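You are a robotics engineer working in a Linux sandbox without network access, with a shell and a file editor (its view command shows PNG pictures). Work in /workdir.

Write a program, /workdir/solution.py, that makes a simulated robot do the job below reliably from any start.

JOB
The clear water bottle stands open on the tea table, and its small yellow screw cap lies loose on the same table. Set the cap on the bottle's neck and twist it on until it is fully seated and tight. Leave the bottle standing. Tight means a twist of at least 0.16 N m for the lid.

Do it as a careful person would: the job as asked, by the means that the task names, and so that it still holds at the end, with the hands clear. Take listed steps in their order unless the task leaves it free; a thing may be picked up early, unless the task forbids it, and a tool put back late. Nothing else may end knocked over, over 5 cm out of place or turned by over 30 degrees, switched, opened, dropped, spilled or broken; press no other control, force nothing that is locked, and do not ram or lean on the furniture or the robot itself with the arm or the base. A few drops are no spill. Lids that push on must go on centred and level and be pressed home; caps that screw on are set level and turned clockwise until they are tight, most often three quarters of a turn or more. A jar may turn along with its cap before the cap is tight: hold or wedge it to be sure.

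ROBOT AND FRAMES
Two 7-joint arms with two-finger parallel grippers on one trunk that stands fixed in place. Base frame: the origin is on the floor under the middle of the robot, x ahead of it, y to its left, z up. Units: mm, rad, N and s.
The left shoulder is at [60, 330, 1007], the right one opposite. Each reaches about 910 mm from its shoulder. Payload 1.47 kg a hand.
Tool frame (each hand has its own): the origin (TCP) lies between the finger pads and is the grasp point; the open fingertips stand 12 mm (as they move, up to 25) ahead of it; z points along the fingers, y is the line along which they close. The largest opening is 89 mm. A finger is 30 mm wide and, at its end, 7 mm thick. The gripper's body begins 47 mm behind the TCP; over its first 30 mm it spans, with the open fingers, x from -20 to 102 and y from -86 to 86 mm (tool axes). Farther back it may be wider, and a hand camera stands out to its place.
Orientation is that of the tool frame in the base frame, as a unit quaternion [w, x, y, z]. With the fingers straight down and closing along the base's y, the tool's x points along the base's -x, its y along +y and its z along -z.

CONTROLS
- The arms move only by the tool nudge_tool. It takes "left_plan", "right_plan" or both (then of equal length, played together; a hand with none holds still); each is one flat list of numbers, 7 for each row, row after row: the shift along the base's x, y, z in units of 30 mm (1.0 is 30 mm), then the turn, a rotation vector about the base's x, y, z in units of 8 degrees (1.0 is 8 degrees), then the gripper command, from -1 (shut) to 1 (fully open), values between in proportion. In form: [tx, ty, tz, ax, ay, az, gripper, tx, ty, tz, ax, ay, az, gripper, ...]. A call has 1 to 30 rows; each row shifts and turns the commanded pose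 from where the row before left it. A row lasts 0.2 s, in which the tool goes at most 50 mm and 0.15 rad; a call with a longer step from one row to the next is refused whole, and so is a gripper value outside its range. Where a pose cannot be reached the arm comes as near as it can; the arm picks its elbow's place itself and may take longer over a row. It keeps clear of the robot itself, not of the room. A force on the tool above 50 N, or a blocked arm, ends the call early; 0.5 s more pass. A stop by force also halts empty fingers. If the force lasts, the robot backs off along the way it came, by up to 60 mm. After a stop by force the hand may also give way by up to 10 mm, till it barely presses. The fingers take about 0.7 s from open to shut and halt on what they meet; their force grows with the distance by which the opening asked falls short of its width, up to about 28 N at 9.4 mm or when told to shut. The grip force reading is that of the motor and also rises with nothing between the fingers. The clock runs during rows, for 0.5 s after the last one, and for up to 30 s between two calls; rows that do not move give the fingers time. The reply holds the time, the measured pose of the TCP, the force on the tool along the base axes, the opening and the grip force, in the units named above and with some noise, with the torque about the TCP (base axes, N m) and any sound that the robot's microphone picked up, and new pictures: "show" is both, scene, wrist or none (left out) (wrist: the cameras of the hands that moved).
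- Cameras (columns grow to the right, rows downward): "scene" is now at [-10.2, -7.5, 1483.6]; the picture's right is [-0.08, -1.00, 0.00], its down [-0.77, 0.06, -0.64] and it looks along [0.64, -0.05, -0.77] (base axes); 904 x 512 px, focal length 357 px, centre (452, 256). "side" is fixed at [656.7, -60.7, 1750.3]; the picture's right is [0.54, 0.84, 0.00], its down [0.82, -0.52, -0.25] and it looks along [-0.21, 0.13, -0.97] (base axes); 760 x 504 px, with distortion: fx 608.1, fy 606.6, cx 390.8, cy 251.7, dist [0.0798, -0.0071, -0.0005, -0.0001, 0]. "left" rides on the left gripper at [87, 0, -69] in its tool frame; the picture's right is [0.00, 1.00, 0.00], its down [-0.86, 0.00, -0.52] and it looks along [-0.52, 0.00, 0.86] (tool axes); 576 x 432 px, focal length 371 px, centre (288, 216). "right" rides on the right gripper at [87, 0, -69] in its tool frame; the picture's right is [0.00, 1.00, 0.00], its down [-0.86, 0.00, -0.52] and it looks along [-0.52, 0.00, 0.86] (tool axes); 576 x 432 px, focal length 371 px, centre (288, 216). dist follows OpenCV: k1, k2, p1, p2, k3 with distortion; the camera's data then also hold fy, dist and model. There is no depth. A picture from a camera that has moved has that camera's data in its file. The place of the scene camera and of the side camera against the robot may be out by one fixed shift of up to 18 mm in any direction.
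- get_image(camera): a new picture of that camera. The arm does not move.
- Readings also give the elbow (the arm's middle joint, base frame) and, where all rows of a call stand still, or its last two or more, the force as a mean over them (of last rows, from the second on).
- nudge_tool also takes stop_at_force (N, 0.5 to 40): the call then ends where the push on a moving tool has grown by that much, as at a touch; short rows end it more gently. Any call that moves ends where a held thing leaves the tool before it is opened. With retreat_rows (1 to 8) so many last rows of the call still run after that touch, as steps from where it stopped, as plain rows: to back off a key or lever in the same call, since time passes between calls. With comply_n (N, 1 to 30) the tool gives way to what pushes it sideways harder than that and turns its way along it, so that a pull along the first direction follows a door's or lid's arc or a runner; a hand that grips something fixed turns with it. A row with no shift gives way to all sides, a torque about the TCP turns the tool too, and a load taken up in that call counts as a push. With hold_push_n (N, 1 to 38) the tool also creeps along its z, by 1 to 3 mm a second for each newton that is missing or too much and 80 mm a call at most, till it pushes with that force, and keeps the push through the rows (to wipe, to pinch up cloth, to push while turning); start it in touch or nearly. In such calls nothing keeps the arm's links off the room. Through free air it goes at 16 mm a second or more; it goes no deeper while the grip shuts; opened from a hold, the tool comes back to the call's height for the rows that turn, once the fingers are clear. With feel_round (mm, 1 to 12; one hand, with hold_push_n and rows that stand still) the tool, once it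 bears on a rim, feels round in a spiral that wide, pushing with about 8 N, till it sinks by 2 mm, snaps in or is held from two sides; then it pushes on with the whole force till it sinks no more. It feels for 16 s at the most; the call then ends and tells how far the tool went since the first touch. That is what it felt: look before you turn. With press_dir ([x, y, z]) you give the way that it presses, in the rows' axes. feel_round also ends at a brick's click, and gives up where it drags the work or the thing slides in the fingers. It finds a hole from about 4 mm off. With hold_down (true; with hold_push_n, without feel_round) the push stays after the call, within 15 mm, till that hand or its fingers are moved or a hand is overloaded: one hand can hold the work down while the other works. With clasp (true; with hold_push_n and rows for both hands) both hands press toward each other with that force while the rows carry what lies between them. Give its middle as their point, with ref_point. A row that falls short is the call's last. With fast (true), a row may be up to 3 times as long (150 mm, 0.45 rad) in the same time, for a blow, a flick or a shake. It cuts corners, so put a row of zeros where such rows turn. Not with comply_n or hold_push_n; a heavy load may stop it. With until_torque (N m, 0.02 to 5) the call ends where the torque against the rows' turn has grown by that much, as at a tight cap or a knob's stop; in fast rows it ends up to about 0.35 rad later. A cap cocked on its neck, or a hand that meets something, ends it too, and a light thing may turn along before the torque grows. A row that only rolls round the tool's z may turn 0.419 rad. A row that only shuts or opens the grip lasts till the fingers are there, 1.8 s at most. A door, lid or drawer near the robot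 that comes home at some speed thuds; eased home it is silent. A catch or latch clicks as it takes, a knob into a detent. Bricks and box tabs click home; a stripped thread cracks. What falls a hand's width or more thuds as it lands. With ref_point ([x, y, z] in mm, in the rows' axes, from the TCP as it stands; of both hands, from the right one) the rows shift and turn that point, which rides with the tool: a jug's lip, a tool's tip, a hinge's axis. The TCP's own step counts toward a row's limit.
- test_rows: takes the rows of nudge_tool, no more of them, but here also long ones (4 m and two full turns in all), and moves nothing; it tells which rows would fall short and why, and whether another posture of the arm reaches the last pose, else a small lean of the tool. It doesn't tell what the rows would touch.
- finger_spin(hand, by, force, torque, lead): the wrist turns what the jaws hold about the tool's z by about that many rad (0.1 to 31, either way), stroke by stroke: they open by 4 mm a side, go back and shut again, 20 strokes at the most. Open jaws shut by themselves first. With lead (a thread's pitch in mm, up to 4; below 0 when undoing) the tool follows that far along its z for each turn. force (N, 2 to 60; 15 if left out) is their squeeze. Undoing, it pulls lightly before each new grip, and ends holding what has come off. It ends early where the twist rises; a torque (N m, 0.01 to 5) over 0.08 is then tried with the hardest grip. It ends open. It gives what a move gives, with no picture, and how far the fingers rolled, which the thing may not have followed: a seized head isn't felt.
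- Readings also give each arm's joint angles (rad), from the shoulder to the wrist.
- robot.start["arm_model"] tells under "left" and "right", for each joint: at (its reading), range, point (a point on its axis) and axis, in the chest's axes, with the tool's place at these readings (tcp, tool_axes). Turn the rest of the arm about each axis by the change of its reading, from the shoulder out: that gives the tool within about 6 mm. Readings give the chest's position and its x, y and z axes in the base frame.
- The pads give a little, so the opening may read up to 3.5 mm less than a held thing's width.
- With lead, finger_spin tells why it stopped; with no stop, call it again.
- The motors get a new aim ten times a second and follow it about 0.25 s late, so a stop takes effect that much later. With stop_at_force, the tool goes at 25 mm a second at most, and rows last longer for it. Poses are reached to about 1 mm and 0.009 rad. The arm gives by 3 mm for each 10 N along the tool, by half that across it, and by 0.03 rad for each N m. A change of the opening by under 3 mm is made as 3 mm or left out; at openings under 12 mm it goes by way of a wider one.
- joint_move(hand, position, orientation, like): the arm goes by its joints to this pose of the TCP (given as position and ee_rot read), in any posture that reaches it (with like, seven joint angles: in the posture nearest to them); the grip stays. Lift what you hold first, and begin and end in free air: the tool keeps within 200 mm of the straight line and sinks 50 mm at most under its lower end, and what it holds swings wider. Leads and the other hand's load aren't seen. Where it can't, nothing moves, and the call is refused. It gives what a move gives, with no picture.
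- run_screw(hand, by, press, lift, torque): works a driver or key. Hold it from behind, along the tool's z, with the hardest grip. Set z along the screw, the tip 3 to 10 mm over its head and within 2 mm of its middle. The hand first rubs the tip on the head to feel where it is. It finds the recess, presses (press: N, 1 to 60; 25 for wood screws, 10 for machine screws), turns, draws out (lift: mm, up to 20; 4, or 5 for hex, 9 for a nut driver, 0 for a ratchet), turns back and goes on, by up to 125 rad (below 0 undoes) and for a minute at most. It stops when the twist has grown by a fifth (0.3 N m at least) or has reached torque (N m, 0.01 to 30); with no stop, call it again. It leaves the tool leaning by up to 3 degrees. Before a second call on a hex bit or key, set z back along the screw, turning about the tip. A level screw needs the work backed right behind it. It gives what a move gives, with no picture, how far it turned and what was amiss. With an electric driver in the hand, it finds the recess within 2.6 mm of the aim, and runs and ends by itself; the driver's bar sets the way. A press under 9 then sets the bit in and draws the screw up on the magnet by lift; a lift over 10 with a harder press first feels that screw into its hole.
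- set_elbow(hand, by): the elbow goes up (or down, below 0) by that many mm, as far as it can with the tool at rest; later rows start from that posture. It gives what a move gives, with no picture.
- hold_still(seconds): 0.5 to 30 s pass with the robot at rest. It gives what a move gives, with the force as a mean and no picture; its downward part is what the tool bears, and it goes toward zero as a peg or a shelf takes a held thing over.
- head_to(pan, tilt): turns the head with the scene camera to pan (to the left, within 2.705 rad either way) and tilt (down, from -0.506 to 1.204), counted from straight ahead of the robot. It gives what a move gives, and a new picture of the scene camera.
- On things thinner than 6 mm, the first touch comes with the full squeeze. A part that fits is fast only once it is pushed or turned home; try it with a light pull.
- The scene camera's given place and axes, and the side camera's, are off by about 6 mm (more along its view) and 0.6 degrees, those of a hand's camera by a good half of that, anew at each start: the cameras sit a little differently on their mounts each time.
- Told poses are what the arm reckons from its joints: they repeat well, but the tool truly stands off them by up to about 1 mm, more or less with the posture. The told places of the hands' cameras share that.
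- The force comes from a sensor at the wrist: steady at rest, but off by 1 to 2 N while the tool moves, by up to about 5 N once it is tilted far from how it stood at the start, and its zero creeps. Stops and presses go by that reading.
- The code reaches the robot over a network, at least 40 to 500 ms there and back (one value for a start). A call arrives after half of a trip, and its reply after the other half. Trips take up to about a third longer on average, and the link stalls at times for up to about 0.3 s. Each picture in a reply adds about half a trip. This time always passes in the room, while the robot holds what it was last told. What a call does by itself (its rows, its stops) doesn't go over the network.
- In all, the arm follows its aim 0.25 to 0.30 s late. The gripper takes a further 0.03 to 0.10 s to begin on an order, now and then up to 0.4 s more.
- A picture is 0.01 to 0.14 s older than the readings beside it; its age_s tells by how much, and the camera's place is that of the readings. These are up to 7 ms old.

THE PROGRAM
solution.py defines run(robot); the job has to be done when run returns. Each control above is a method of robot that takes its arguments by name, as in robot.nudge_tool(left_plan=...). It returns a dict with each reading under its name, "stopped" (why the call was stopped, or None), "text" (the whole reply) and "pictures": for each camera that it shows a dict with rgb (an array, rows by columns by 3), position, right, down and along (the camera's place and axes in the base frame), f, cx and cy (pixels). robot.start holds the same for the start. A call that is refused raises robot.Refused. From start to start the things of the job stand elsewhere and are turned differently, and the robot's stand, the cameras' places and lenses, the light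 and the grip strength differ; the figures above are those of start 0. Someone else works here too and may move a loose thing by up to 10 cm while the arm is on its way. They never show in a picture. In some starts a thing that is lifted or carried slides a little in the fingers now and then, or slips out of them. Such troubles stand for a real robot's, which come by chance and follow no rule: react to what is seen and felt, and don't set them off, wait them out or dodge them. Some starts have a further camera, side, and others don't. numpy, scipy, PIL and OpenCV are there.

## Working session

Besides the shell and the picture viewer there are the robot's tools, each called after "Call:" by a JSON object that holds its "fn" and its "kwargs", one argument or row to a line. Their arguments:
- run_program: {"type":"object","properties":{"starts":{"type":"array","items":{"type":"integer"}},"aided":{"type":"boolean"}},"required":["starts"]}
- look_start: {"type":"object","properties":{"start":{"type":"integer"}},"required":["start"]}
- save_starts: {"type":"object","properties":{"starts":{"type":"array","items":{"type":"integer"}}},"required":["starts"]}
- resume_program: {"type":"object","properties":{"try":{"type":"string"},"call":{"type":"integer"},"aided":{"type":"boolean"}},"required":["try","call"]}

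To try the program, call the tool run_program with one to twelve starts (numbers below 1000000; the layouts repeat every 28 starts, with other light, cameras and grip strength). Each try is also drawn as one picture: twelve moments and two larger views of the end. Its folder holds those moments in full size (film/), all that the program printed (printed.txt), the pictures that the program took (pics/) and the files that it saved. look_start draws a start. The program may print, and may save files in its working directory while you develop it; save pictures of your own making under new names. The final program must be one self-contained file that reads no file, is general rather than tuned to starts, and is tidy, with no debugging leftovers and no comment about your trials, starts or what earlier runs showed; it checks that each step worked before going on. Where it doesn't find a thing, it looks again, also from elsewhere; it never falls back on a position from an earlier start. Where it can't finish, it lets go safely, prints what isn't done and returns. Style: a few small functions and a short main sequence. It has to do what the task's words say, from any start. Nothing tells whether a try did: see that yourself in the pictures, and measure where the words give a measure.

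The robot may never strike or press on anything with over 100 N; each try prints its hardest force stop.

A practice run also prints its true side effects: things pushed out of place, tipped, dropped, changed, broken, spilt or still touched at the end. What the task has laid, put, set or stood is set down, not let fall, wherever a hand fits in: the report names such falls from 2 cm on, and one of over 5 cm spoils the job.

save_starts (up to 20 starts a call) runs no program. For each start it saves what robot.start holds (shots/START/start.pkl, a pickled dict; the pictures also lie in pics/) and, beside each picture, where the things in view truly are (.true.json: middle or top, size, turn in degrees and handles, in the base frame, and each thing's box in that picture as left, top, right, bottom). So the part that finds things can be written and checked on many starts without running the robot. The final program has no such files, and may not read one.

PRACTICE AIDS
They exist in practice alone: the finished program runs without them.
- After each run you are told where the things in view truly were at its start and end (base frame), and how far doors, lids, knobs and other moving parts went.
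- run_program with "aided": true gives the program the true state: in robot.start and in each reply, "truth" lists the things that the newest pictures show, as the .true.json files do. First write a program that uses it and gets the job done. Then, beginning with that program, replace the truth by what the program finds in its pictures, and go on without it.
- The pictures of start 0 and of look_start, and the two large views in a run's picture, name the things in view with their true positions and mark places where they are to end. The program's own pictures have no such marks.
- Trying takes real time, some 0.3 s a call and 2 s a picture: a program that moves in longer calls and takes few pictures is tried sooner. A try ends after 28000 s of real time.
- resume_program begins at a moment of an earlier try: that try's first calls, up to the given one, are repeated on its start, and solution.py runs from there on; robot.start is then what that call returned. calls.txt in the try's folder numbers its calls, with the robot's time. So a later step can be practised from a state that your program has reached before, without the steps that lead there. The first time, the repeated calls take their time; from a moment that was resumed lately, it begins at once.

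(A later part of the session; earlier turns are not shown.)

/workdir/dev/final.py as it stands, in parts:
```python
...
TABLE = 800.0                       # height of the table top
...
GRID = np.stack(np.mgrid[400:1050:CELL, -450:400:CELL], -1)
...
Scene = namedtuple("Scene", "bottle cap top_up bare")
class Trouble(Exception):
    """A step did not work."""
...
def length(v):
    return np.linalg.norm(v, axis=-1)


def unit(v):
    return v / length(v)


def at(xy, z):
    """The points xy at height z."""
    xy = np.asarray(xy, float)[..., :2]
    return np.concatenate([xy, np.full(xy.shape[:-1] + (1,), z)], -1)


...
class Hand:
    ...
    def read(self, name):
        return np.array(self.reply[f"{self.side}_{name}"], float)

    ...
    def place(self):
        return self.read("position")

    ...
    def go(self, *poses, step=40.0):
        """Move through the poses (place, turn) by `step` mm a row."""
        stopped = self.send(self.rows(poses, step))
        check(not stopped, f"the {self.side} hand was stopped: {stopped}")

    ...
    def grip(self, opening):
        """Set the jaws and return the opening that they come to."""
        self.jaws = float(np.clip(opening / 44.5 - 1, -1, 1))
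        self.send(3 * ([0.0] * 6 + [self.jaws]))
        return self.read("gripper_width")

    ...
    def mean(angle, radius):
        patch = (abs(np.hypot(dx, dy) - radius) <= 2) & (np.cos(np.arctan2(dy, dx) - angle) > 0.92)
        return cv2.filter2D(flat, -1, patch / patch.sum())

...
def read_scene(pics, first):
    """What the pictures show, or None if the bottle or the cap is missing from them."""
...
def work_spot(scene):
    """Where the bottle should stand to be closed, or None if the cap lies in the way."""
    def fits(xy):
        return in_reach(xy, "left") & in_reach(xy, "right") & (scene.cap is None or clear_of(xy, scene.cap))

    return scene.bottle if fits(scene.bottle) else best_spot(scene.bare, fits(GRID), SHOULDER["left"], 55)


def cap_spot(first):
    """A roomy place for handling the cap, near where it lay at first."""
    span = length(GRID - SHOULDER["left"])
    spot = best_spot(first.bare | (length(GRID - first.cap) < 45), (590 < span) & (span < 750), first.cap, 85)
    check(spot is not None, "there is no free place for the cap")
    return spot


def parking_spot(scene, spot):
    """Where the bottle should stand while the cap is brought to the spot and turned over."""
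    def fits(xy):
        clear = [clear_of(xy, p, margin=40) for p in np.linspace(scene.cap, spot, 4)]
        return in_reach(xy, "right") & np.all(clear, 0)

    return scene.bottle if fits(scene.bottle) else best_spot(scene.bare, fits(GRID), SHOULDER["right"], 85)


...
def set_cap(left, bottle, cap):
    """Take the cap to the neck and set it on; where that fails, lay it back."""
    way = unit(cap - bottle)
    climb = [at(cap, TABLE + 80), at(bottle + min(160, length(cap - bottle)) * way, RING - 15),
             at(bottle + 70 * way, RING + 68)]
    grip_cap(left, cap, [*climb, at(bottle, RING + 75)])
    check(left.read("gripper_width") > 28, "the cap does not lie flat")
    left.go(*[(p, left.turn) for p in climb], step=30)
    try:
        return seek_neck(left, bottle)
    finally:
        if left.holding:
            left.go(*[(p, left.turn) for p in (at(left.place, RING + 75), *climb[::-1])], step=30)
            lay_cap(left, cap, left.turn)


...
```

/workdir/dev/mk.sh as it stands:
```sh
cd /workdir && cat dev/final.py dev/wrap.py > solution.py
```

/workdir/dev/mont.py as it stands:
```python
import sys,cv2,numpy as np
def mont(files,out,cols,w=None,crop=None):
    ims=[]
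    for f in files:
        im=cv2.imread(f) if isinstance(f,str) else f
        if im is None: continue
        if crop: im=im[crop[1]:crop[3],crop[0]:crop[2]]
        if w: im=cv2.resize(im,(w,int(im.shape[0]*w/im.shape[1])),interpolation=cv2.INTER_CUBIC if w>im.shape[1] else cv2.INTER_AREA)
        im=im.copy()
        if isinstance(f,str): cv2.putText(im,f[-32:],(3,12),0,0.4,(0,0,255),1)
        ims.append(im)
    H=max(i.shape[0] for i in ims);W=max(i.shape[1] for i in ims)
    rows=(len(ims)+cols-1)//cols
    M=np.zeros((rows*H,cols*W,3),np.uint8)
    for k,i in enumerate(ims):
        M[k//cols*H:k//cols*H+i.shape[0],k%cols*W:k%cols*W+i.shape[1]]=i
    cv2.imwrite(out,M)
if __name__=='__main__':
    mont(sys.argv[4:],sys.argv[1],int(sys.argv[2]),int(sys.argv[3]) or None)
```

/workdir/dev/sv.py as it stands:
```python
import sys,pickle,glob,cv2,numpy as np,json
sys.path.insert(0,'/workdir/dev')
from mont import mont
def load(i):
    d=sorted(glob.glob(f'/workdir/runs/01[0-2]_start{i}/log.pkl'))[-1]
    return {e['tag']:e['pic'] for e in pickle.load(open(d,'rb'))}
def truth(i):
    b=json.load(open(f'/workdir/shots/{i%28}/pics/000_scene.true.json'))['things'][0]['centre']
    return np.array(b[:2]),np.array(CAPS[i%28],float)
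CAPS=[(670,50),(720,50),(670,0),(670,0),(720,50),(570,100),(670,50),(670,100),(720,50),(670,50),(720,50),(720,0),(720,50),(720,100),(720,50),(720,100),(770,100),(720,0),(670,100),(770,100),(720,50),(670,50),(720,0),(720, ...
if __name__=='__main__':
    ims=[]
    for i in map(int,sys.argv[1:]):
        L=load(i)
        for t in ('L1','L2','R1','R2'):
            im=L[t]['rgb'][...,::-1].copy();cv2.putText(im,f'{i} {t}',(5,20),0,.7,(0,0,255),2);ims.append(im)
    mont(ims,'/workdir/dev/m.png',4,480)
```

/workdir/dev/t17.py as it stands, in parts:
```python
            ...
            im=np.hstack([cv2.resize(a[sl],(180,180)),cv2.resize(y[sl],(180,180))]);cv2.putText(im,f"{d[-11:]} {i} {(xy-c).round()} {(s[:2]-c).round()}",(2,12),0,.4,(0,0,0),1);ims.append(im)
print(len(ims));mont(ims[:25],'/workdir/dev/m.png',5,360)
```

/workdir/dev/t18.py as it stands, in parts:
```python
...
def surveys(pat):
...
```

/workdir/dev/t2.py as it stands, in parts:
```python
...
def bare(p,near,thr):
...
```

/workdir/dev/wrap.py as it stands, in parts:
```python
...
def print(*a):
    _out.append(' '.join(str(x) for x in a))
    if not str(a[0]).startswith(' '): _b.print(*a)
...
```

```bash
cd /workdir; python3 - <<'E'
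s=open('dev/final.py').read()
a='''    left.go(*[(p, left.turn) for p in climb], step=30)
    try:
'''
assert a in s
s=s.replace(a,'''    try:
        left.go(*[(p, left.turn) for p in climb], step=30)
''')
open('dev/final.py','w').write(s)
E
cat > dev/t20.py <<'E'
import sys,glob,time;sys.path.insert(0,'/workdir/dev')
from t18 import surveys
import final as F,pickle,numpy as np,cv2
from final import *
from sv import truth
cv2.setNumThreads(1)
from multiprocessing import Pool
def job(a):
    d,i,pics,tr=a;t=time.time();lay=int(d.split('start')[1])
    s=read_scene(pics,None if i==0 else Scene(None,truth(lay)[1],True,None))
    return d,i,s,tr,time.time()-t
if __name__=='__main__':
    S=list(surveys('/workdir/runs/01[3-7]_start*'));seen=set();sel=[]
    for a in S:
        lay=int(a[0].split('start')[1])%28;lid=a[3].get('lid')
        k=(lay,'first' if a[1]==0 else None if lid is None else (lid[3]>900,lid[4]//60))
        if k not in seen and (a[1]==0 or lid is not None):seen.add(k);sel.append(a)
    print(len(sel))
    with Pool(2) as P:R=P.map(job,sel)
    pickle.dump([(d,i,s and tuple(s),tr,t) for d,i,s,tr,t in R],open('/workdir/dev/scenes.pkl','wb'))
    for d,i,s,tr,t in R:
        lid,b=tr.get('lid'),tr.get('wat')
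        if s is None: print(d,i,'NONE',tr);continue
        eb=None if b is None else round(float(length(s.bottle-b[1:3])));ec=None if lid is None or s.cap is None else round(float(length(s.cap-lid[1:3])))
        bad=lid is not None and ((lid[3]>900)!=(s.cap is None) or (lid[4]<10)!=s.top_up)
        if bad or (eb or 0)>11 or (ec or 0)>11:print(d,i,eb,ec,s.top_up,lid,'BAD' if bad else '')
    print(sorted({int(r[0].split('start')[1])%28 for r in R if r[1]==0}),np.mean([r[4] for r in R]))
E
time python3 dev/t20.py
```

```text
Traceback (most recent call last):
  File "/workdir/dev/t20.py", line 18, in <module>
    print(len(sel))
    ~~~~~^^^^^^^^^^
  File "/workdir/dev/t18.py", line 5, in <lambda>
    F.print=lambda *a:sc.append(a[2])
                                ~^^^
IndexError: tuple index out of range

real	0m7.201s
user	0m1.145s
sys	0m6.026s
```

```bash
cd /workdir; sed -i '/^F.print=/d' dev/t18.py; time python3 dev/t20.py
```

```text
49
015_start36 16 12 None True ('lid', 677, 213, 1010, 0, 99) 
[1, 2, 3, 4, 5, 6, 7, 8, 9, 10, 11, 12, 14, 15, 16, 17, 18, 19, 21, 23, 25, 27] 8.739273635708557
real	4m4.946s
user	7m5.148s
sys	0m2.991s
```

```bash
cd /workdir; cat > dev/t21.py <<'E'
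import sys;sys.path.insert(0,'/workdir/dev')
import pickle,numpy as np,cv2
from final import *
from mont import mont
R=pickle.load(open('/workdir/dev/scenes.pkl','rb'));ims=[];rng=np.random.default_rng(0)
px=lambda p:(int((400-p[1])/2.5),int((1050-p[0])/2.5))
for d,i,s,tr,t in R:
    if i:continue
    s=Scene(*s);w=work_spot(s);c=cap_spot(s)
    im=np.repeat(cv2.resize((s.bare[::-1,::-1]*150+50).astype(np.uint8),None,fx=2,fy=2,interpolation=0)[...,None],3,2).copy()
    cv2.circle(im,px(s.bottle),13,(255,0,0),1);cv2.circle(im,px(w),13,(255,0,0),2);cv2.circle(im,px(s.cap),6,(0,255,255),-1);cv2.drawMarker(im,px(c),(0,0,255))
    nn=0;nw=0
    for k in range(25):
        u=rng.uniform(0,.7);cap=s.cap+(w-s.cap)*u+rng.normal(0,45,2)
        if not s.bare.flat[length(GRID-cap).argmin()] or length(cap-w)<50:continue
        s2=Scene(w,cap,False,s.bare|(length(GRID-s.cap)<45));p=parking_spot(s2,c);nw+=work_spot(s2) is None
        cv2.circle(im,px(cap),2,(0,140,255),-1)
        if p is None:nn+=1
        else:cv2.circle(im,px(p),13,(0,160,0),1)
    cv2.putText(im,f'{d[4:]} nopark{nn} nowork{nw}',(3,12),0,.45,(255,255,255),1);ims.append(im)
mont(ims,'/workdir/dev/m.png',6,320)
E
time python3 dev/t21.py
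```

```text
real	0m12.670s
user	0m10.337s
sys	0m2.471s
```

View /workdir/dev/m.png

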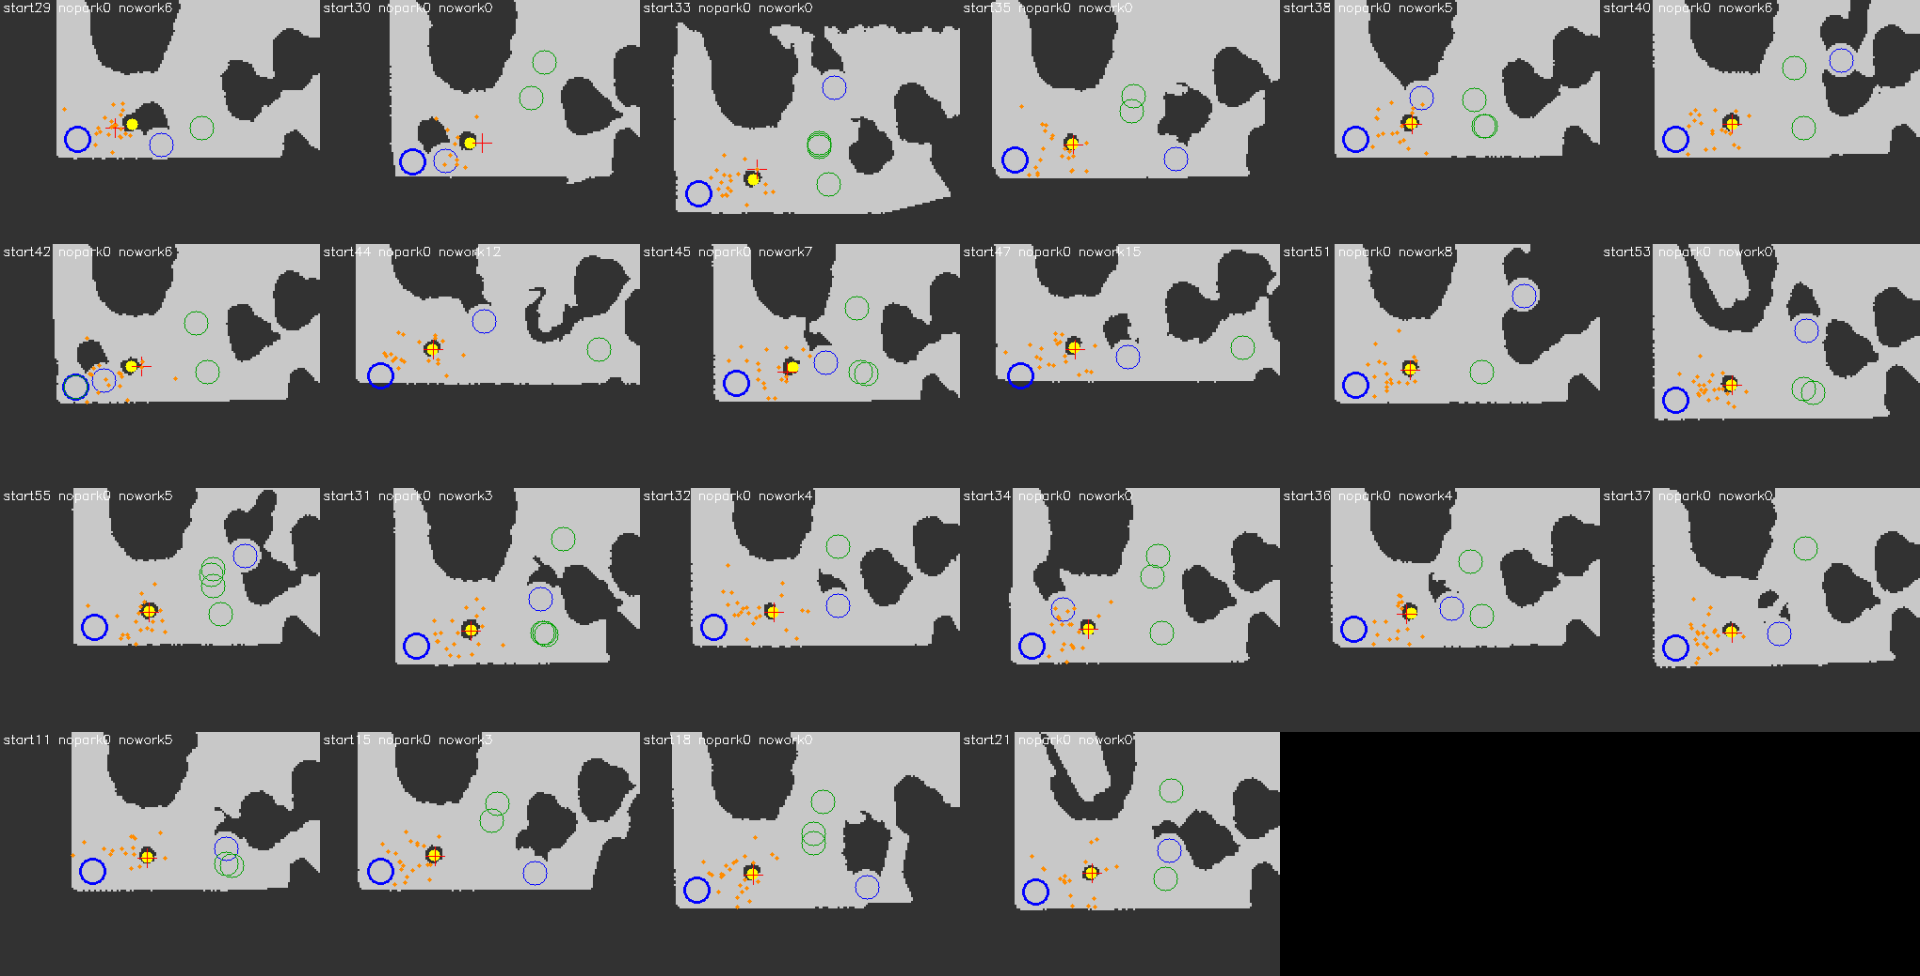

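```bash
cd /workdir; sed -i 's/best_spot(scene.bare, fits(GRID), SHOULDER\["right"\], 85)/best_spot(scene.bare, fits(GRID), SHOULDER["right"], 60)/' dev/final.py
cat > dev/exp_drop.py <<'E'

_seek = seek_neck; _drops = [3]
def seek_neck(left, bottle):
    if _drops[0] > 0:
        _drops[0] -= 1
        rng = np.random.default_rng()
        away = unit(left.place[:2] - bottle)
        left.go((at(bottle + 115 * away, TABLE + rng.uniform(120, 230)), Rotation.from_rotvec([*rng.uniform(-.3, .3, 2), 0]) * left.turn))
        print(' DROP', left.place)
        left.grip(55)
        raise Trouble('dropped on purpose')
    return _seek(left, bottle)
E
cat dev/final.py dev/exp_drop.py dev/wrap.py > solution.py
```

```text
(no output)
```

Call:
{"fn": "run_program", "kwargs": {
  "starts": [3,27,5,16,12,19,0,13,20,22,24,26],
  "aided": true
}}

```text
start 3: the program ran to its end; ended at 1022 s after 521 calls; force stops 0; side effects: water bottle was pushed out of place; water bottle/cap was dropped, not set down; picture: runs/018_start3/film.png
truly, at the start (base frame, mm): water bottle middle [754.0, -188.0, 906.0], turned 39.0 degrees
truly, at the end (base frame, mm): water bottle middle [625.0, 150.0, 906.0], turned 68.0 degrees; mug middle [730.0, -320.0, 847.0], turned -90.0 degrees
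truly, parts that move: kettle lid turns from 0 (shut) to 82 (open) degrees: -0 at the start, -0 to -0 on the way, -0 at the end; kettle switch turns from 0 (shut) to 14 (open) degrees: 0 at the start, 0 to 0 on the way, 0 at the end
Trouble: dropped on purpose.
Trouble: dropped on purpose.
Trouble: dropped on purpose.
Trouble: the bottle is out of reach.
Trouble: the bottle is out of reach.
Trouble: the bottle is out of reach.
Trouble: the bottle is out of reach.
Trouble: the bottle is out of reach.
Trouble: the bottle is out of reach.
Trouble: the bottle is out of reach.
Trouble: the bottle is out of reach.
Trouble: the bottle is out of reach.
Trouble: the bottle is out of reach.
Trouble: the bottle is out of reach.
Trouble: the bottle is out of reach.
Trouble: the bottle is out of reach.
Trouble: the bottle is out of reach.
Trouble: the bottle is out of reach.
Not done: the cap is not screwed on.

start 27: the program ran to its end; ended at 1074 s after 571 calls; force stops 0; side effects: water bottle was pushed out of place; water bottle/cap was dropped, not set down; picture: runs/018_start27/film.png
truly, at the start (base frame, mm): water bottle middle [871.0, -255.0, 906.0], turned 73.0 degrees
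truly, at the end (base frame, mm): water bottle middle [676.0, 147.0, 906.0], turned 105.0 degrees; lid middle [676.0, 147.0, 1010.0], turned 172.0 degrees
truly, parts that move: kettle lid turns from 0 (shut) to 82 (open) degrees: -0 at the start, -0 to -0 on the way, -0 at the end; kettle switch turns from 0 (shut) to 14 (open) degrees: 0 at the start, 0 to 0 on the way, 0 at the end
Trouble: dropped on purpose.
Trouble: dropped on purpose.
Trouble: the bottle is out of reach.
Trouble: the bottle is out of reach.
Trouble: the bottle is out of reach.
Trouble: the bottle is out of reach.
Trouble: the bottle is out of reach.
Trouble: the bottle is out of reach.
Trouble: the bottle is out of reach.
Trouble: the bottle is out of reach.
Trouble: the bottle is out of reach.
Trouble: the bottle is out of reach.
Trouble: the bottle is out of reach.
Trouble: the bottle is out of reach.
Trouble: the bottle is out of reach.
Trouble: the bottle is out of reach.
Trouble: dropped on purpose.
Not done: the bottle is not back in its place.

start 5: the program ran to its end; ended at 276 s after 110 calls; force stops 0; side effects: water bottle was pushed out of place; picture: runs/018_start5/film.png
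truly, at the start (base frame, mm): water bottle middle [814.0, -120.0, 906.0], turned -9.0 degrees; lid middle [570.0, 100.0, 806.0], turned 0.0 degrees; mug middle [630.0, -220.0, 847.0], turned -90.0 degrees
truly, at the end (base frame, mm): water bottle middle [549.0, -267.0, 906.0], turned -18.0 degrees; mug middle [630.0, -220.0, 847.0], turned -90.0 degrees; mug middle [710.0, -350.0, 847.0], turned -90.0 degrees
truly, parts that move: kettle lid turns from 0 (shut) to 82 (open) degrees: -0 at the start, -0 to -0 on the way, -0 at the end; kettle switch turns from 0 (shut) to 14 (open) degrees: 0 at the start, 0 to 0 on the way, 0 at the end
Trouble: dropped on purpose.
The bottle or the cap is not to be seen.
Not done: the cap is not screwed on.

start 16: the program ran to its end; ended at 355 s after 152 calls; force stops 0; side effects: water bottle/cap on the floor; water bottle was pushed out of place; picture: runs/018_start16/film.png
truly, at the start (base frame, mm): water bottle middle [850.0, -34.0, 906.0], turned 74.0 degrees
truly, at the end (base frame, mm): water bottle middle [702.0, 241.0, 906.0], turned 95.0 degrees
truly, parts that move: kettle lid turns from 0 (shut) to 82 (open) degrees: -0 at the start, -0 to -0 on the way, -0 at the end; kettle switch turns from 0 (shut) to 14 (open) degrees: 0 at the start, 0 to 0 on the way, 0 at the end
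Trouble: dropped on purpose.
Trouble: dropped on purpose.
The bottle or the cap is not to be seen.
Not done: the cap is not screwed on.

start 12: the program ran to its end; ended at 524 s after 269 calls; force stops 0; side effects: water bottle tipped; spilled 221 ml or g; water bottle was pushed out of place; something was spilt; picture: runs/018_start12/film.png
truly, at the start (base frame, mm): water bottle middle [887.0, -242.0, 906.0], turned 91.0 degrees
truly, at the end (base frame, mm): water bottle middle [760.0, 183.0, 832.0], turned -71.0 degrees
truly, parts that move: kettle lid turns from 0 (shut) to 82 (open) degrees: -0 at the start, -0 to -0 on the way, -0 at the end; kettle switch turns from 0 (shut) to 14 (open) degrees: 0 at the start, 0 to 0 on the way, 0 at the end
Trouble: dropped on purpose.
Trouble: the fingers did not get down round the cap.
Trouble: the left hand was stopped: stopped in row 5 (left hand): the held thing left the tool; the commanded pose is now the measured one.
Trouble: the cap did not stay on its edge.
Trouble: the cap did not stay on its edge.
Trouble: the left hand was stopped: stopped in row 7 (left hand): the held thing left the tool; the commanded pose is now the measured one.
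Trouble: the cap has moved.
The bottle or the cap is not to be seen.
Not done: the cap is not screwed on.

start 19: the program ran to its end; ended at 566 s after 275 calls; force stops 0; side effects: water bottle/cap on the floor; water bottle/cap was dropped, not set down; picture: runs/018_start19/film.png
truly, at the start (base frame, mm): water bottle middle [744.0, -45.0, 906.0], turned 64.0 degrees
truly, at the end (base frame, mm): water bottle middle [702.0, 243.0, 906.0], turned 85.0 degrees
truly, parts that move: kettle switch turns from 0 (shut) to 14 (open) degrees: 0 at the start, 0 to 0 on the way, 0 at the end; kettle lid turns from 0 (shut) to 82 (open) degrees: -0 at the start, -0 to -0 on the way, -0 at the end
Trouble: dropped on purpose.
Trouble: dropped on purpose.
Trouble: the cap did not stay on its edge.
Trouble: dropped on purpose.
The bottle or the cap is not to be seen.
Not done: the cap is not screwed on.

start 0: the program ran to its end; ended at 736 s after 377 calls; force stops 1, the hardest at 50 N; side effects: water bottle tipped; spilled 215 ml or g; lobby bin was pushed out of place; water bottle was pushed out of place; water bottle/cap was dropped, not set down; something was spilt; picture: runs/018_start0/film.png
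truly, at the start (base frame, mm): water bottle middle [708.0, -49.0, 906.0], turned -85.0 degrees
truly, at the end (base frame, mm): water bottle middle [864.0, 633.0, 32.0], turned 91.0 degrees; mug middle [730.0, -270.0, 847.0], turned -90.0 degrees
truly, parts that move: kettle lid turns from 0 (shut) to 82 (open) degrees: -0 at the start, -0 to -0 on the way, -0 at the end; kettle switch turns from 0 (shut) to 14 (open) degrees: 0 at the start, 0 to 0 on the way, 0 at the end
Trouble: dropped on purpose.
Trouble: dropped on purpose.
Trouble: dropped on purpose.
Trouble: the left hand was stopped: stopped in row 3 (left hand): the force on the tool passed its limit at 50 N (the readings are from after the stop); the commanded pose is now the measured one.
Trouble: the left hand was stopped: stopped in row 18 (left hand): the held thing left the tool; the commanded pose is now the measured one.
Trouble: the left hand was stopped: stopped in row 1 (left hand): the held thing left the tool; the commanded pose is now the measured one.
Trouble: the left hand was stopped: stopped in row 5 (left hand): the held thing left the tool; the commanded pose is now the measured one.
Trouble: the cap did not stay on its edge.
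Trouble: the left hand was stopped: stopped in row 10 (left hand): the held thing left the tool; the commanded pose is now the measured one.
Trouble: the bottle has moved.
The bottle or the cap is not to be seen.
Not done: the cap is not screwed on.

start 13: the program ran to its end; ended at 170 s after 63 calls; force stops 0; side effects: water bottle was pushed out of place; water bottle/cap was dropped, not set down; picture: runs/018_start13/film.png
truly, at the start (base frame, mm): water bottle middle [759.0, -75.0, 906.0], turned 153.0 degrees
truly, at the end (base frame, mm): water bottle middle [683.0, 243.0, 906.0], turned 177.0 degrees
truly, parts that move: kettle lid turns from 0 (shut) to 82 (open) degrees: -0 at the start, -0 to -0 on the way, -0 at the end; kettle switch turns from 0 (shut) to 14 (open) degrees: 0 at the start, 0 to 0 on the way, 0 at the end
Trouble: dropped on purpose.
The bottle or the cap is not to be seen.
Not done: the cap is not screwed on.

start 20: the program ran to its end; ended at 1154 s after 535 calls; force stops 1, the hardest at 50 N; side effects: water bottle tipped; spilled 28 ml or g; water bottle was pushed out of place; lobby bin was pushed out of place; water bottle/cap was dropped, not set down; something was spilt; picture: runs/018_start20/film.png
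truly, at the start (base frame, mm): water bottle middle [716.0, 132.0, 906.0], turned 179.0 degrees
truly, at the end (base frame, mm): water bottle middle [819.0, 574.0, 70.0], turned 46.0 degrees
truly, parts that move: kettle lid turns from 0 (shut) to 82 (open) degrees: -0 at the start, -0 to -0 on the way, -0 at the end; kettle switch turns from 0 (shut) to 14 (open) degrees: 0 at the start, 0 to 0 on the way, 0 at the end
Trouble: dropped on purpose.
Trouble: the cap did not stay on its edge.
Trouble: the left hand was stopped: stopped in row 8 (left hand): the held thing left the tool; the commanded pose is now the measured one.
Trouble: the cap did not stay on its edge.
Trouble: the left hand was stopped: stopped in row 21 (left hand): the held thing left the tool; the commanded pose is now the measured one.
Trouble: the cap did not stay on its edge.
Trouble: dropped on purpose.
Trouble: the cap did not stay on its edge.
Trouble: the cap did not stay on its edge.
Trouble: the left hand was stopped: stopped in row 11 (left hand): the held thing left the tool; the commanded pose is now the measured one.
The bottle or the cap is not to be seen.
Not done: the cap is not screwed on.

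start 22: the program ran to its end; ended at 172 s after 66 calls; force stops 0; side effects: water bottle/cap on the floor; water bottle was pushed out of place; picture: runs/018_start22/film.png
truly, at the start (base frame, mm): water bottle middle [793.0, -137.0, 906.0], turned 148.0 degrees
truly, at the end (base frame, mm): water bottle middle [677.0, 144.0, 906.0], turned 171.0 degrees
truly, parts that move: kettle lid turns from 0 (shut) to 82 (open) degrees: -0 at the start, -0 to -0 on the way, -0 at the end; kettle switch turns from 0 (shut) to 14 (open) degrees: 0 at the start, 0 to 0 on the way, 0 at the end
Trouble: dropped on purpose.
The bottle or the cap is not to be seen.
Not done: the cap is not screwed on.

start 24: the program ran to its end; ended at 564 s after 267 calls; force stops 0; side effects: water bottle/cap on the floor; water bottle/cap was dropped, not set down; picture: runs/018_start24/film.png
truly, at the start (base frame, mm): water bottle middle [749.0, -117.0, 906.0], turned -5.0 degrees
truly, at the end (base frame, mm): water bottle middle [633.0, 157.0, 906.0], turned 25.0 degrees; mug middle [730.0, -320.0, 847.0], turned -90.0 degrees
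truly, parts that move: kettle lid turns from 0 (shut) to 82 (open) degrees: -0 at the start, -0 to -0 on the way, -0 at the end; kettle switch turns from 0 (shut) to 14 (open) degrees: 0 at the start, 0 to 0 on the way, 0 at the end
Trouble: dropped on purpose.
Trouble: the left hand was stopped: stopped in row 5 (left hand): the held thing left the tool; the commanded pose is now the measured one.
Trouble: the left hand was stopped: stopped in row 8 (left hand): the held thing left the tool; the commanded pose is now the measured one.
Trouble: the cap did not stay on its edge.
Trouble: the left hand was stopped: stopped in row 6 (left hand): the held thing left the tool; the commanded pose is now the measured one.
Trouble: the left hand was stopped: stopped in row 1 (left hand): the held thing left the tool; the commanded pose is now the measured one.
Trouble: dropped on purpose.
Trouble: dropped on purpose.
The bottle or the cap is not to be seen.
Not done: the cap is not screwed on.

start 26: the program ran to its end; ended at 230 s after 103 calls; force stops 0; side effects: water bottle tipped; water bottle/cap on the floor; spilled 215 ml or g; water bottle was pushed out of place; water bottle/cap was dropped, not set down; something was spilt; picture: runs/018_start26/film.png
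truly, at the start (base frame, mm): water bottle middle [637.0, -188.0, 906.0], turned 93.0 degrees
truly, at the end (base frame, mm): water bottle middle [614.0, -6.0, 832.0], turned 149.0 degrees; mug middle [730.0, -270.0, 847.0], turned -90.0 degrees
truly, parts that move: kettle lid turns from 0 (shut) to 82 (open) degrees: -0 at the start, -0 to -0 on the way, -0 at the end; kettle switch turns from 0 (shut) to 14 (open) degrees: 0 at the start, 0 to 0 on the way, 0 at the end
Trouble: dropped on purpose.
Trouble: dropped on purpose.
The bottle or the cap is not to be seen.
Not done: the cap is not screwed on.
```

```bash
cd /workdir; cat > dev/v.sh <<'E'
#!/bin/sh
# usage: v.sh run from to
awk -v a=$2 -v b=$3 '{ if (match($0,/^\[[0-9]+\]/)) n=substr($0,2,RLENGTH-2)+0; if (n>=a && n<=b) print }' /workdir/runs/$1/dev.txt | grep -v '\] test' | sed -e 's/<close_bottle//' -e 's/ q=\[[^]]*\]//' -e 's/ Tz=[-0-9.]*//' | cut -c1-${4:-170}
E
chmod +x dev/v.sh; for s in 26 12 0 20; do echo == $s; grep -E "read_scene|_spot|DROP|Trouble" runs/018_start$s/dev.txt | cut -c1-110; done
```

```text
== 26
   read_scene ([632.0, -191.0], [668.4, 48.5], True)
   work_spot [630.0, 195.0]
 DROP [659.6  83.9 939.8]
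Trouble: dropped on purpose.
   read_scene ([630.0, 196.0], [742.0, 124.5], True)
   work_spot [630.0, 45.0]
 DROP [ 724.2  111.9 1020. ]
Trouble: dropped on purpose.
   read_scene None
   read_scene None
   read_scene None
   read_scene None
   read_scene None
== 12
   read_scene ([888.0, -242.0], [723.4, 52.6], True)
   work_spot [685.0, 205.0]
 DROP [712.4  93.2 945.3]
Trouble: dropped on purpose.
   read_scene ([689.0, 210.0], [775.8, 121.0], True)
   work_spot [645.0, 55.0]
Trouble: the fingers did not get down round the cap.
   read_scene ([649.0, 58.0], [776.9, 121.2], True)
   work_spot [649.0, 58.0]
Trouble: the left hand was stopped: stopped in row 5 (left hand): the held thing left the tool; the commanded 
   read_scene ([648.7, 61.3], [733.3, 110.4], False)
   work_spot [660.0, 235.0]
   cap_spot [725.0, 55.0]
   parking_spot [690.0, -320.0]
Trouble: the cap did not stay on its edge.
   read_scene ([691.0, -318.0], [723.0, 61.8], False)
   work_spot [680.0, 205.0]
   cap_spot [725.0, 55.0]
   parking_spot [691.0, -318.0]
Trouble: the cap did not stay on its edge.
   read_scene ([690.0, -318.0], [774.4, 39.9], False)
   work_spot [680.0, 200.0]
   cap_spot [725.0, 55.0]
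   parking_spot [690.0, -318.0]
Trouble: the left hand was stopped: stopped in row 7 (left hand): the held thing left the tool; the commanded 
   read_scene ([689.0, -318.0], [736.7, 53.8], True)
   work_spot [680.0, 205.0]
Trouble: the cap has moved.
   read_scene None
   read_scene None
   read_scene None
   read_scene None
   read_scene None
== 0
   read_scene ([706.0, -46.0], [673.5, 50.3], True)
   work_spot [630.0, 205.0]
 DROP [661.8  94.7 981.7]
Trouble: dropped on purpose.
   read_scene ([631.0, 205.0], [656.3, 82.8], True)
   work_spot [615.0, 215.0]
 DROP [648.8 104.8 963.1]
Trouble: dropped on purpose.
   read_scene ([622.0, 221.0], [624.0, 167.0], True)
   work_spot [630.0, 30.0]
 DROP [ 624.3  145.6 1014.6]
Trouble: dropped on purpose.
   read_scene ([630.0, 33.0], [774.6, 110.6], False)
   work_spot [630.0, 33.0]
   cap_spot [670.0, 50.0]
   parking_spot [635.0, -310.0]
Trouble: the left hand was stopped: stopped in row 3 (left hand): the force on the tool passed its limit at 50
   read_scene ([636.7, -309.3], [697.0, 37.8], False)
   work_spot [630.0, 205.0]
   cap_spot [670.0, 50.0]
   parking_spot [636.7, -309.3]
Trouble: the left hand was stopped: stopped in row 18 (left hand): the held thing left the tool; the commanded
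   read_scene ([636.0, -310.0], [691.5, 42.1], False)
   work_spot [630.0, 205.0]
   cap_spot [670.0, 50.0]
   parking_spot [636.0, -310.0]
Trouble: the left hand was stopped: stopped in row 1 (left hand): the held thing left the tool; the commanded 
   read_scene ([637.0, -310.0], [676.3, 48.4], False)
   work_spot [630.0, 205.0]
   cap_spot [670.0, 50.0]
   parking_spot [637.0, -310.0]
Trouble: the left hand was stopped: stopped in row 5 (left hand): the held thing left the tool; the commanded 
   read_scene ([636.7, -309.3], [696.7, 40.8], False)
   work_spot [630.0, 205.0]
   cap_spot [670.0, 50.0]
   parking_spot [636.7, -309.3]
Trouble: the cap did not stay on its edge.
   read_scene ([636.7, -309.3], [714.9, 20.7], False)
   work_spot [630.0, 205.0]
   cap_spot [670.0, 50.0]
   parking_spot [636.7, -309.3]
Trouble: the left hand was stopped: stopped in row 10 (left hand): the held thing left the tool; the commanded
   read_scene ([637.0, -310.0], [686.4, 36.8], False)
   work_spot [630.0, 205.0]
   cap_spot [670.0, 50.0]
   parking_spot [637.0, -310.0]
   read_scene ([636.7, -309.3], [688.2, 45.6], True)
   work_spot [630.0, 205.0]
Trouble: the bottle has moved.
   read_scene None
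   read_scene None
   read_scene None
   read_scene None
   read_scene None
== 20
   read_scene ([721.3, 132.7], [724.8, 49.7], True)
   work_spot [685.0, 200.0]
 DROP [ 713.2   88.4 1017.3]
Trouble: dropped on purpose.
   read_scene ([691.0, 200.0], [712.0, 60.4], False)
   work_spot [691.0, 200.0]
   cap_spot [725.0, 45.0]
   parking_spot [690.0, -200.0]
Trouble: the cap did not stay on its edge.
   read_scene ([691.3, -198.7], [774.7, 20.0], False)
   work_spot [685.0, 200.0]
   cap_spot [725.0, 45.0]
   parking_spot [691.3, -198.7]
   read_scene ([691.0, -198.0], [748.1, 31.8], True)
   work_spot [685.0, 200.0]
Trouble: the left hand was stopped: stopped in row 8 (left hand): the held thing left the tool; the commanded 
   read_scene ([692.7, 201.3], [746.9, 37.1], False)
   work_spot [692.7, 201.3]
   cap_spot [725.0, 45.0]
   parking_spot [690.0, -195.0]
Trouble: the cap did not stay on its edge.
   read_scene ([691.3, -191.3], [783.6, 33.6], False)
   work_spot [685.0, 200.0]
   cap_spot [725.0, 45.0]
   parking_spot [691.3, -191.3]
Trouble: the left hand was stopped: stopped in row 21 (left hand): the held thing left the tool; the commanded
   read_scene ([691.0, -192.0], [762.0, 29.0], False)
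   work_spot [685.0, 200.0]
   cap_spot [725.0, 45.0]
   parking_spot [691.0, -192.0]
   read_scene ([691.0, -192.0], [776.0, 20.1], False)
   work_spot [685.0, 200.0]
   cap_spot [725.0, 45.0]
   parking_spot [691.0, -192.0]
Trouble: the cap did not stay on its edge.
   read_scene ([691.0, -192.0], [773.5, 24.4], False)
   work_spot [685.0, 200.0]
   cap_spot [725.0, 45.0]
   parking_spot [691.0, -192.0]
   read_scene ([691.3, -191.3], [750.3, 45.7], True)
   work_spot [685.0, 200.0]
 DROP [729.5  94.4 994.4]
Trouble: dropped on purpose.
   read_scene ([691.0, 198.0], [700.0, 110.0], False)
   work_spot None
   cap_spot [725.0, 45.0]
   parking_spot [690.0, -200.0]
Trouble: the cap did not stay on its edge.
   read_scene ([697.0, -197.0], [776.3, 25.2], False)
   work_spot [685.0, 200.0]
   cap_spot [725.0, 45.0]
   parking_spot [697.0, -197.0]
Trouble: the cap did not stay on its edge.
   read_scene ([697.0, -197.0], [773.7, 18.7], False)
   work_spot [685.0, 200.0]
   cap_spot [725.0, 45.0]
   parking_spot [697.0, -197.0]
   read_scene ([696.0, -197.0], [750.8, 39.7], True)
   work_spot [685.0, 200.0]
Trouble: the left hand was stopped: stopped in row 11 (left hand): the held thing left the tool; the commanded
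   read_scene None
   read_scene None
   read_scene None
   read_scene None
   read_scene None
```

```bash
cd /workdir; dev/v.sh 018_start26 58 103 | grep -v "go<survey"
```

```text
[58] t=110 r grip<grip_bottle<move_bottle p=[632.6, 193.7, 932.9] F=[-0.8, -0.3, 1.9] w=59.6  
[59] t=111 r go<rise<move_bottle p=[632.5, 192.9, 949.6] F=[0.1, -0.2, -5.0] w=59.6  
[60] t=114 r go<carry_bottle<move_bottle p=[629.7, 45.5, 950.2] F=[0.2, 0.5, -2.4] w=60.5  
[61] t=115 r touch_down<carry_bottle<move_bottle p=[629.9, 45.6, 950.1] F=[0.5, 0.2, -2.3] w=60.8 stopped in row 3 (right hand): the force on the tool changed by as much 
[62] t=116 r grip<withdraw<move_bottle p=[630.0, 45.6, 950.0] F=[0.0, -0.3, -0.4] w=88.7  
[63] t=120 r go<withdraw<move_bottle p=[546.7, -8.5, 1088.9] F=[0.2, -0.4, -0.4] w=88.7  
[64] t=122 r go<withdraw<move_bottle p=[469.3, -170.4, 1179.6] F=[0.5, -0.4, -0.5] w=88.7  
[69] t=124 l grip<grip_cap<set_cap p=[398.8, 149.5, 1220.2] F=[0.5, -0.2, -0.1] w=54.7  
[70] t=128 l go<grip_cap<set_cap p=[741.9, 125.4, 880.6] F=[0.4, -0.1, -0.1] w=54.7  
[71] pic15 left look<grip_cap<set_cap [('wat', 600, 2, 832, 90, 149), ('lid', 745, 125, 806, 0, -1)]
   locate [744.3, 124.5, 800.0]
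[72] t=130 l go<grip_cap<set_cap p=[744.2, 124.9, 862.1] F=[0.5, 0.1, -0.3] w=54.7  
[73] t=134 l touch_down<grip_cap<set_cap p=[744.9, 124.9, 824.3] F=[0.1, -0.2, 0.4] w=54.7 stopped in row 18 (left hand): the force on the tool changed by as much as was 
[74] t=136 l go<rise<grip_cap<set_cap p=[744.9, 124.8, 826.3] F=[0.3, -0.2, -0.1] w=54.7  
[75] t=138 l grip<grip_cap<set_cap p=[744.7, 124.6, 827.2] F=[0.6, -0.2, 2.2] w=31.7  
[76] t=140 l go<set_cap p=[686.7, 85.2, 1066.7] F=[0.4, -0.3, -0.2] w=31.1  
[77] t=141 l go<seek_neck<set_cap p=[724.2, 111.9, 1020.0] F=[0.5, -0.6, 0.2] w=31.1  
 DROP [ 724.2  111.9 1020. ]
[78] t=143 l grip<seek_neck<set_cap p=[723.8, 112.2, 1018.8] F=[0.3, -0.1, -0.1] w=54.4  heard: thud, thud
Trouble: dropped on purpose.
[79] t=144 l grip<withdraw<let_go p=[723.8, 112.2, 1018.8] F=[0.3, -0.1, -0.2] w=54.4  
[80] t=145 l go<withdraw<let_go p=[722.5, 114.3, 1030.0] F=[0.4, 0.0, -0.2] w=54.4  left hand out of reach, approached as far as the arm can: row 1 (row 1: the arm is str
[81] t=148 l go<withdraw<let_go p=[399.5, 150.2, 1221.1] F=[0.1, -0.1, 0.3] w=88.4  
[82] t=149 r go<withdraw<let_go p=[470.2, -169.5, 1179.6] F=[0.5, -0.6, -0.3] w=88.7  
[84] pic16 right look<survey [('wat', 614, -6, 832, 90, 149)]
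[86] pic17 right look<survey [('wat', 614, -6, 832, 90, 149)]
[88] pic18 left look<survey [('wat', 614, -6, 832, 90, 149)]
[90] pic19 left look<survey [('wat', 614, -6, 832, 90, 149)]
   read_scene None
[93] pic20 right look<survey [('wat', 614, -6, 832, 90, 149)]
   read_scene None
[96] pic21 right look<survey [('wat', 614, -6, 832, 90, 149)]
   read_scene None
[99] pic22 right look<survey [('wat', 614, -6, 832, 90, 149)]
   read_scene None
[102] pic23 left look<survey [('wat', 614, -6, 832, 90, 149)]
   read_scene None
The bottle or the cap is not to be seen.
Not done: the cap is not screwed on.
```

```bash
cd /workdir; for s in 26 12 0 20 3 27 5 16 19 13 22 24; do echo == $s; grep -E "(rise<move_bottle|carry_bottle|grip<grip_bottle<move)" runs/018_start$s/dev.txt | sed -E 's/^\[([0-9]+)\] t=[0-9]+ r ([a-z_]+<[a-z_]+).* p=\[([^]]*)\] F=\[([^]]*)\] Tz=[^ ]* w=([0-9.]+).*/\1 \2 \3 \4 \5/' | tr -d ',' | awk '{if($2~/^grip/){w=$9;f=$8;x=$3;y=$4}else if($2~/rise/){printf "%s (%d,%d) grip w=%s F=%s | rise F=%s w=%s",$1,x,y,w,f,$8,$9}else if($2~/^go/){printf " | carry (%d,%d) F=%s,%s,%s w=%s",$3,$4,$6,$7,$8,$9}else{printf " | down z=%s F=%s w=%s\n",$5,$8,$9}}'; done
```

```text
== 26
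20 (633,-190) grip w=60.5 F=0.1 | rise F=2.1 w=59.9 | carry (629,196) F=1.5,-1.2,3.1 w=59.9 | down z=950.3 F=0.8 w=59.9
59 (632,193) grip w=59.6 F=1.9 | rise F=-5.0 w=59.6 | carry (629,45) F=0.2,0.5,-2.4 w=60.5 | down z=950.1 F=-2.3 w=60.8
== 12
20 (887,-242) grip w=60.9 F=-0.9 | rise F=-4.5 w=60.9 | carry (780,98) F=0.5,-0.3,-5.1 w=60.9 | carry (685,203) F=0.5,-0.2,-5.4 w=60.9 | down z=932.2 F=-3.2 w=60.9
63 (684,203) grip w=60.9 F=1.1 | rise F=-5.3 w=60.9 | carry (645,55) F=0.1,0.1,-5.3 w=60.5 | down z=933.3 F=-3.1 w=60.5
129 (647,56) grip w=59.8 F=1.3 | rise F=-5.3 w=59.8 | carry (689,-318) F=0.0,0.5,-5.1 w=59.8 | down z=932.1 F=-4.0 w=59.8
230 (689,-319) grip w=59.8 F=1.4 | rise F=-5.3 w=59.8 | carry (783,1) F=0.3,0.3,-5.4 w=59.1 | carry (698,71) F=0.2,0.1,-5.0 w=59.1 | down z=946.7 F=-3.7 w=59.1
== 0
20 (705,-48) grip w=60.1 F=2.7 | rise F=0.8 w=61.2 | carry (629,205) F=1.2,-0.1,4.0 w=60.1 | down z=950.6 F=3.1 w=60.1
59 (628,206) grip w=60.1 F=2.7 | rise F=-3.4 w=59.6 | carry (615,216) F=-0.3,2.2,3.2 w=60.1 | down z=954.8 F=1.0 w=60.1
98 (616,224) grip w=60.1 F=1.1 | rise F=-3.1 w=60.1 | carry (629,29) F=0.3,0.5,-3.0 w=60.1 | down z=931.8 F=-1.6 w=60.1
138 (630,28) grip w=60.1 F=1.0 | rise F=-3.4 w=60.1 | carry (634,-310) F=0.1,0.4,-3.1 w=59.6 | down z=934.3 F=-1.8 w=59.6
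331 (637,-308) grip w=60.1 F=3.9 | rise F=-2.8 w=60.1 | carry (695,149) F=1.2,0.2,1.2 w=60.1 | carry (629,204) F=1.3,-0.5,2.4 w=60.1 | down z=949.9 F=1.1 w=60.1
== 20
20 (716,132) grip w=61.5 F=-0.6 | rise F=-4.7 w=61.2 | carry (684,199) F=-0.4,-1.0,-4.9 w=61.2 | down z=932.7 F=-2.7 w=61.2
62 (685,199) grip w=61.2 F=-0.6 | rise F=-4.8 w=61.2 | carry (690,-199) F=-0.2,-0.6,-4.9 w=61.2 | down z=933.1 F=-3.4 w=61.2
138 (690,-200) grip w=61.2 F=-0.8 | rise F=-5.1 w=60.3 | carry (685,200) F=-0.5,-0.7,-4.9 w=60.3 | down z=932.4 F=-3.1 w=60.3
179 (684,199) grip w=60.0 F=-0.6 | rise F=-5.0 w=60.0 | carry (689,-195) F=0.2,-0.4,-4.8 w=60.0 | down z=934.4 F=-4.1 w=60.0
341 (690,-194) grip w=60.0 F=-0.6 | rise F=1.6 w=60.0 | carry (686,199) F=1.1,-2.6,2.8 w=60.0 | down z=951.5 F=0.2 w=60.0
385 (686,196) grip w=60.0 F=1.7 | rise F=-5.0 w=60.0 | carry (699,-184) F=0.1,-0.3,-5.2 w=60.0 | carry (689,-199) F=0.2,-0.8,-5.1 w=60.0 | down z=937.3 F=-3.5 w=60.0
491 (695,-199) grip w=60.0 F=-0.9 | rise F=-5.1 w=60.0 | carry (685,199) F=0.8,-1.5,-0.4 w=60.9 | down z=950.3 F=-1.9 w=60.9
== 3
20 (753,-187) grip w=61.2 F=0.5 | rise F=-3.9 w=61.2 | carry (625,155) F=-0.1,0.3,-4.2 w=61.2 | down z=932.0 F=-2.1 w=61.2
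60 (625,155) grip w=61.2 F=0.3 | rise F=-4.3 w=61.2 | carry (639,-249) F=-0.2,0.7,-3.8 w=61.2 | carry (635,-259) F=0.1,0.8,-3.8 w=61.2 | down z=932.3 F=-2.4 w=61.2
108 (634,-259) grip w=61.2 F=0.3 | rise F=-4.0 w=61.2 | carry (630,145) F=0.0,0.5,-4.3 w=61.2 | carry (625,149) F=-0.2,0.0,-4.1 w=61.2 | down z=932.2 F=-1.7 w=61.2
150 (626,151) grip w=61.2 F=0.1 | rise F=-4.2 w=61.2 | carry (645,-239) F=0.5,0.4,-4.0 w=61.2 | carry (634,-259) F=0.0,0.7,-3.6 w=61.2 | down z=931.0 F=-2.7 w=61.2
198 (634,-259) grip w=61.2 F=4.1 | rise F=-3.7 w=61.2 | carry (629,145) F=-0.4,0.6,-4.1 w=61.2 | carry (625,150) F=-0.1,0.5,-3.8 w=61.2 | down z=931.7 F=-1.8 w=61.2
== 27
20 (875,-255) grip w=61.1 F=2.3 | rise F=-4.9 w=61.1 | carry (691,145) F=-0.9,0.3,-4.2 w=61.1 | carry (681,155) F=-1.4,0.3,-4.1 w=61.1 | down z=932.9 F=-2.0 w=61.1
65 (680,156) grip w=61.1 F=0.3 | rise F=-4.1 w=61.1 | carry (689,-254) F=-0.7,-0.5,-4.3 w=61.1 | down z=932.2 F=-2.4 w=61.1
108 (689,-255) grip w=61.1 F=2.7 | rise F=-3.7 w=61.1 | carry (681,154) F=-1.3,0.2,-4.0 w=61.1 | down z=932.6 F=-1.7 w=61.1
432 (680,154) grip w=61.5 F=2.9 | rise F=-3.7 w=61.5 | carry (660,169) F=-1.4,0.5,-3.4 w=61.5 | down z=932.9 F=-1.2 w=61.1
474 (659,169) grip w=61.5 F=2.8 | rise F=-3.5 w=61.5 | carry (689,-260) F=-1.3,-0.3,-3.5 w=61.5 | down z=932.4 F=-1.6 w=61.5
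521 (689,-261) grip w=61.5 F=2.4 | rise F=-4.0 w=61.1 | carry (679,150) F=-1.6,0.5,-3.6 w=61.1 | down z=932.4 F=-1.0 w=61.1
== 5
20 (814,-122) grip w=61.6 F=3.0 | rise F=0.9 w=62.9 | carry (554,217) F=2.6,-2.0,4.1 w=61.6 | carry (529,242) F=2.4,-2.4,4.3 w=61.6 | down z=950.0 F=3.0 w=61.6
60 (531,242) grip w=61.6 F=4.1 | rise F=-2.7 w=61.6 | carry (544,-159) F=2.6,-1.3,-3.4 w=61.6 | carry (550,-269) F=2.4,-1.5,-4.5 w=61.6 | down z=932.2 F=-3.7 w=61.6
== 16
20 (850,-34) grip w=61.1 F=0.4 | rise F=-4.1 w=61.1 | carry (699,239) F=-0.2,-0.3,-4.0 w=61.1 | down z=931.5 F=-1.5 w=61.1
64 (699,240) grip w=61.1 F=0.2 | rise F=-3.9 w=61.1 | carry (745,-194) F=-0.1,0.1,-3.9 w=61.1 | carry (741,-328) F=0.1,0.3,-4.2 w=61.1 | down z=932.1 F=-2.6 w=61.1
105 (738,-329) grip w=61.1 F=0.2 | rise F=-4.2 w=61.1 | carry (745,55) F=0.0,0.4,-3.9 w=61.1 | carry (700,239) F=0.0,-0.3,-4.1 w=61.1 | down z=931.6 F=-1.8 w=61.1
== 19
20 (740,-49) grip w=60.5 F=2.7 | rise F=-4.1 w=60.5 | carry (699,240) F=0.7,-0.4,-4.2 w=60.5 | down z=931.8 F=-1.7 w=60.5
64 (701,239) grip w=60.5 F=2.1 | rise F=-4.5 w=59.9 | carry (739,-199) F=0.7,-0.5,-4.3 w=59.9 | carry (739,-329) F=1.0,-0.6,-4.6 w=59.9 | down z=933.0 F=-2.3 w=59.9
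105 (741,-332) grip w=59.9 F=2.1 | rise F=-4.4 w=59.9 | carry (829,56) F=0.6,-0.5,-4.7 w=59.9 | carry (699,235) F=0.6,-0.5,-4.3 w=59.9 | down z=932.1 F=-2.0 w=59.9
150 (701,233) grip w=59.9 F=2.0 | rise F=-4.6 w=59.9 | carry (739,-195) F=1.0,-0.8,-4.7 w=59.9 | carry (739,-329) F=0.8,-0.8,-4.3 w=59.9 | down z=933.6 F=-2.9 w=59.9
228 (740,-332) grip w=59.9 F=2.2 | rise F=-4.8 w=59.9 | carry (740,49) F=1.2,-1.3,-4.9 w=59.9 | carry (700,239) F=1.0,-0.9,-4.7 w=59.9 | down z=933.3 F=-2.6 w=59.9
== 13
20 (757,-75) grip w=60.1 F=0.2 | rise F=1.1 w=60.1 | carry (682,241) F=0.9,-1.7,3.6 w=59.5 | down z=951.5 F=1.1 w=59.5
== 22
20 (791,-138) grip w=59.9 F=3.1 | rise F=2.7 w=59.9 | carry (677,141) F=1.4,-1.2,4.5 w=59.7 | down z=951.6 F=1.4 w=59.7
== 24
20 (740,-116) grip w=61.5 F=2.1 | rise F=-4.5 w=61.5 | carry (625,150) F=-0.5,-0.3,-4.5 w=61.5 | down z=933.0 F=-2.3 w=61.5
60 (625,151) grip w=61.2 F=2.0 | rise F=-4.4 w=60.3 | carry (629,-244) F=-0.6,0.7,-4.5 w=60.3 | down z=933.6 F=-3.1 w=60.3
202 (629,-243) grip w=60.0 F=0.6 | rise F=-4.2 w=60.0 | carry (625,149) F=-0.3,-0.3,-4.4 w=60.0 | down z=938.4 F=-2.0 w=60.0
```

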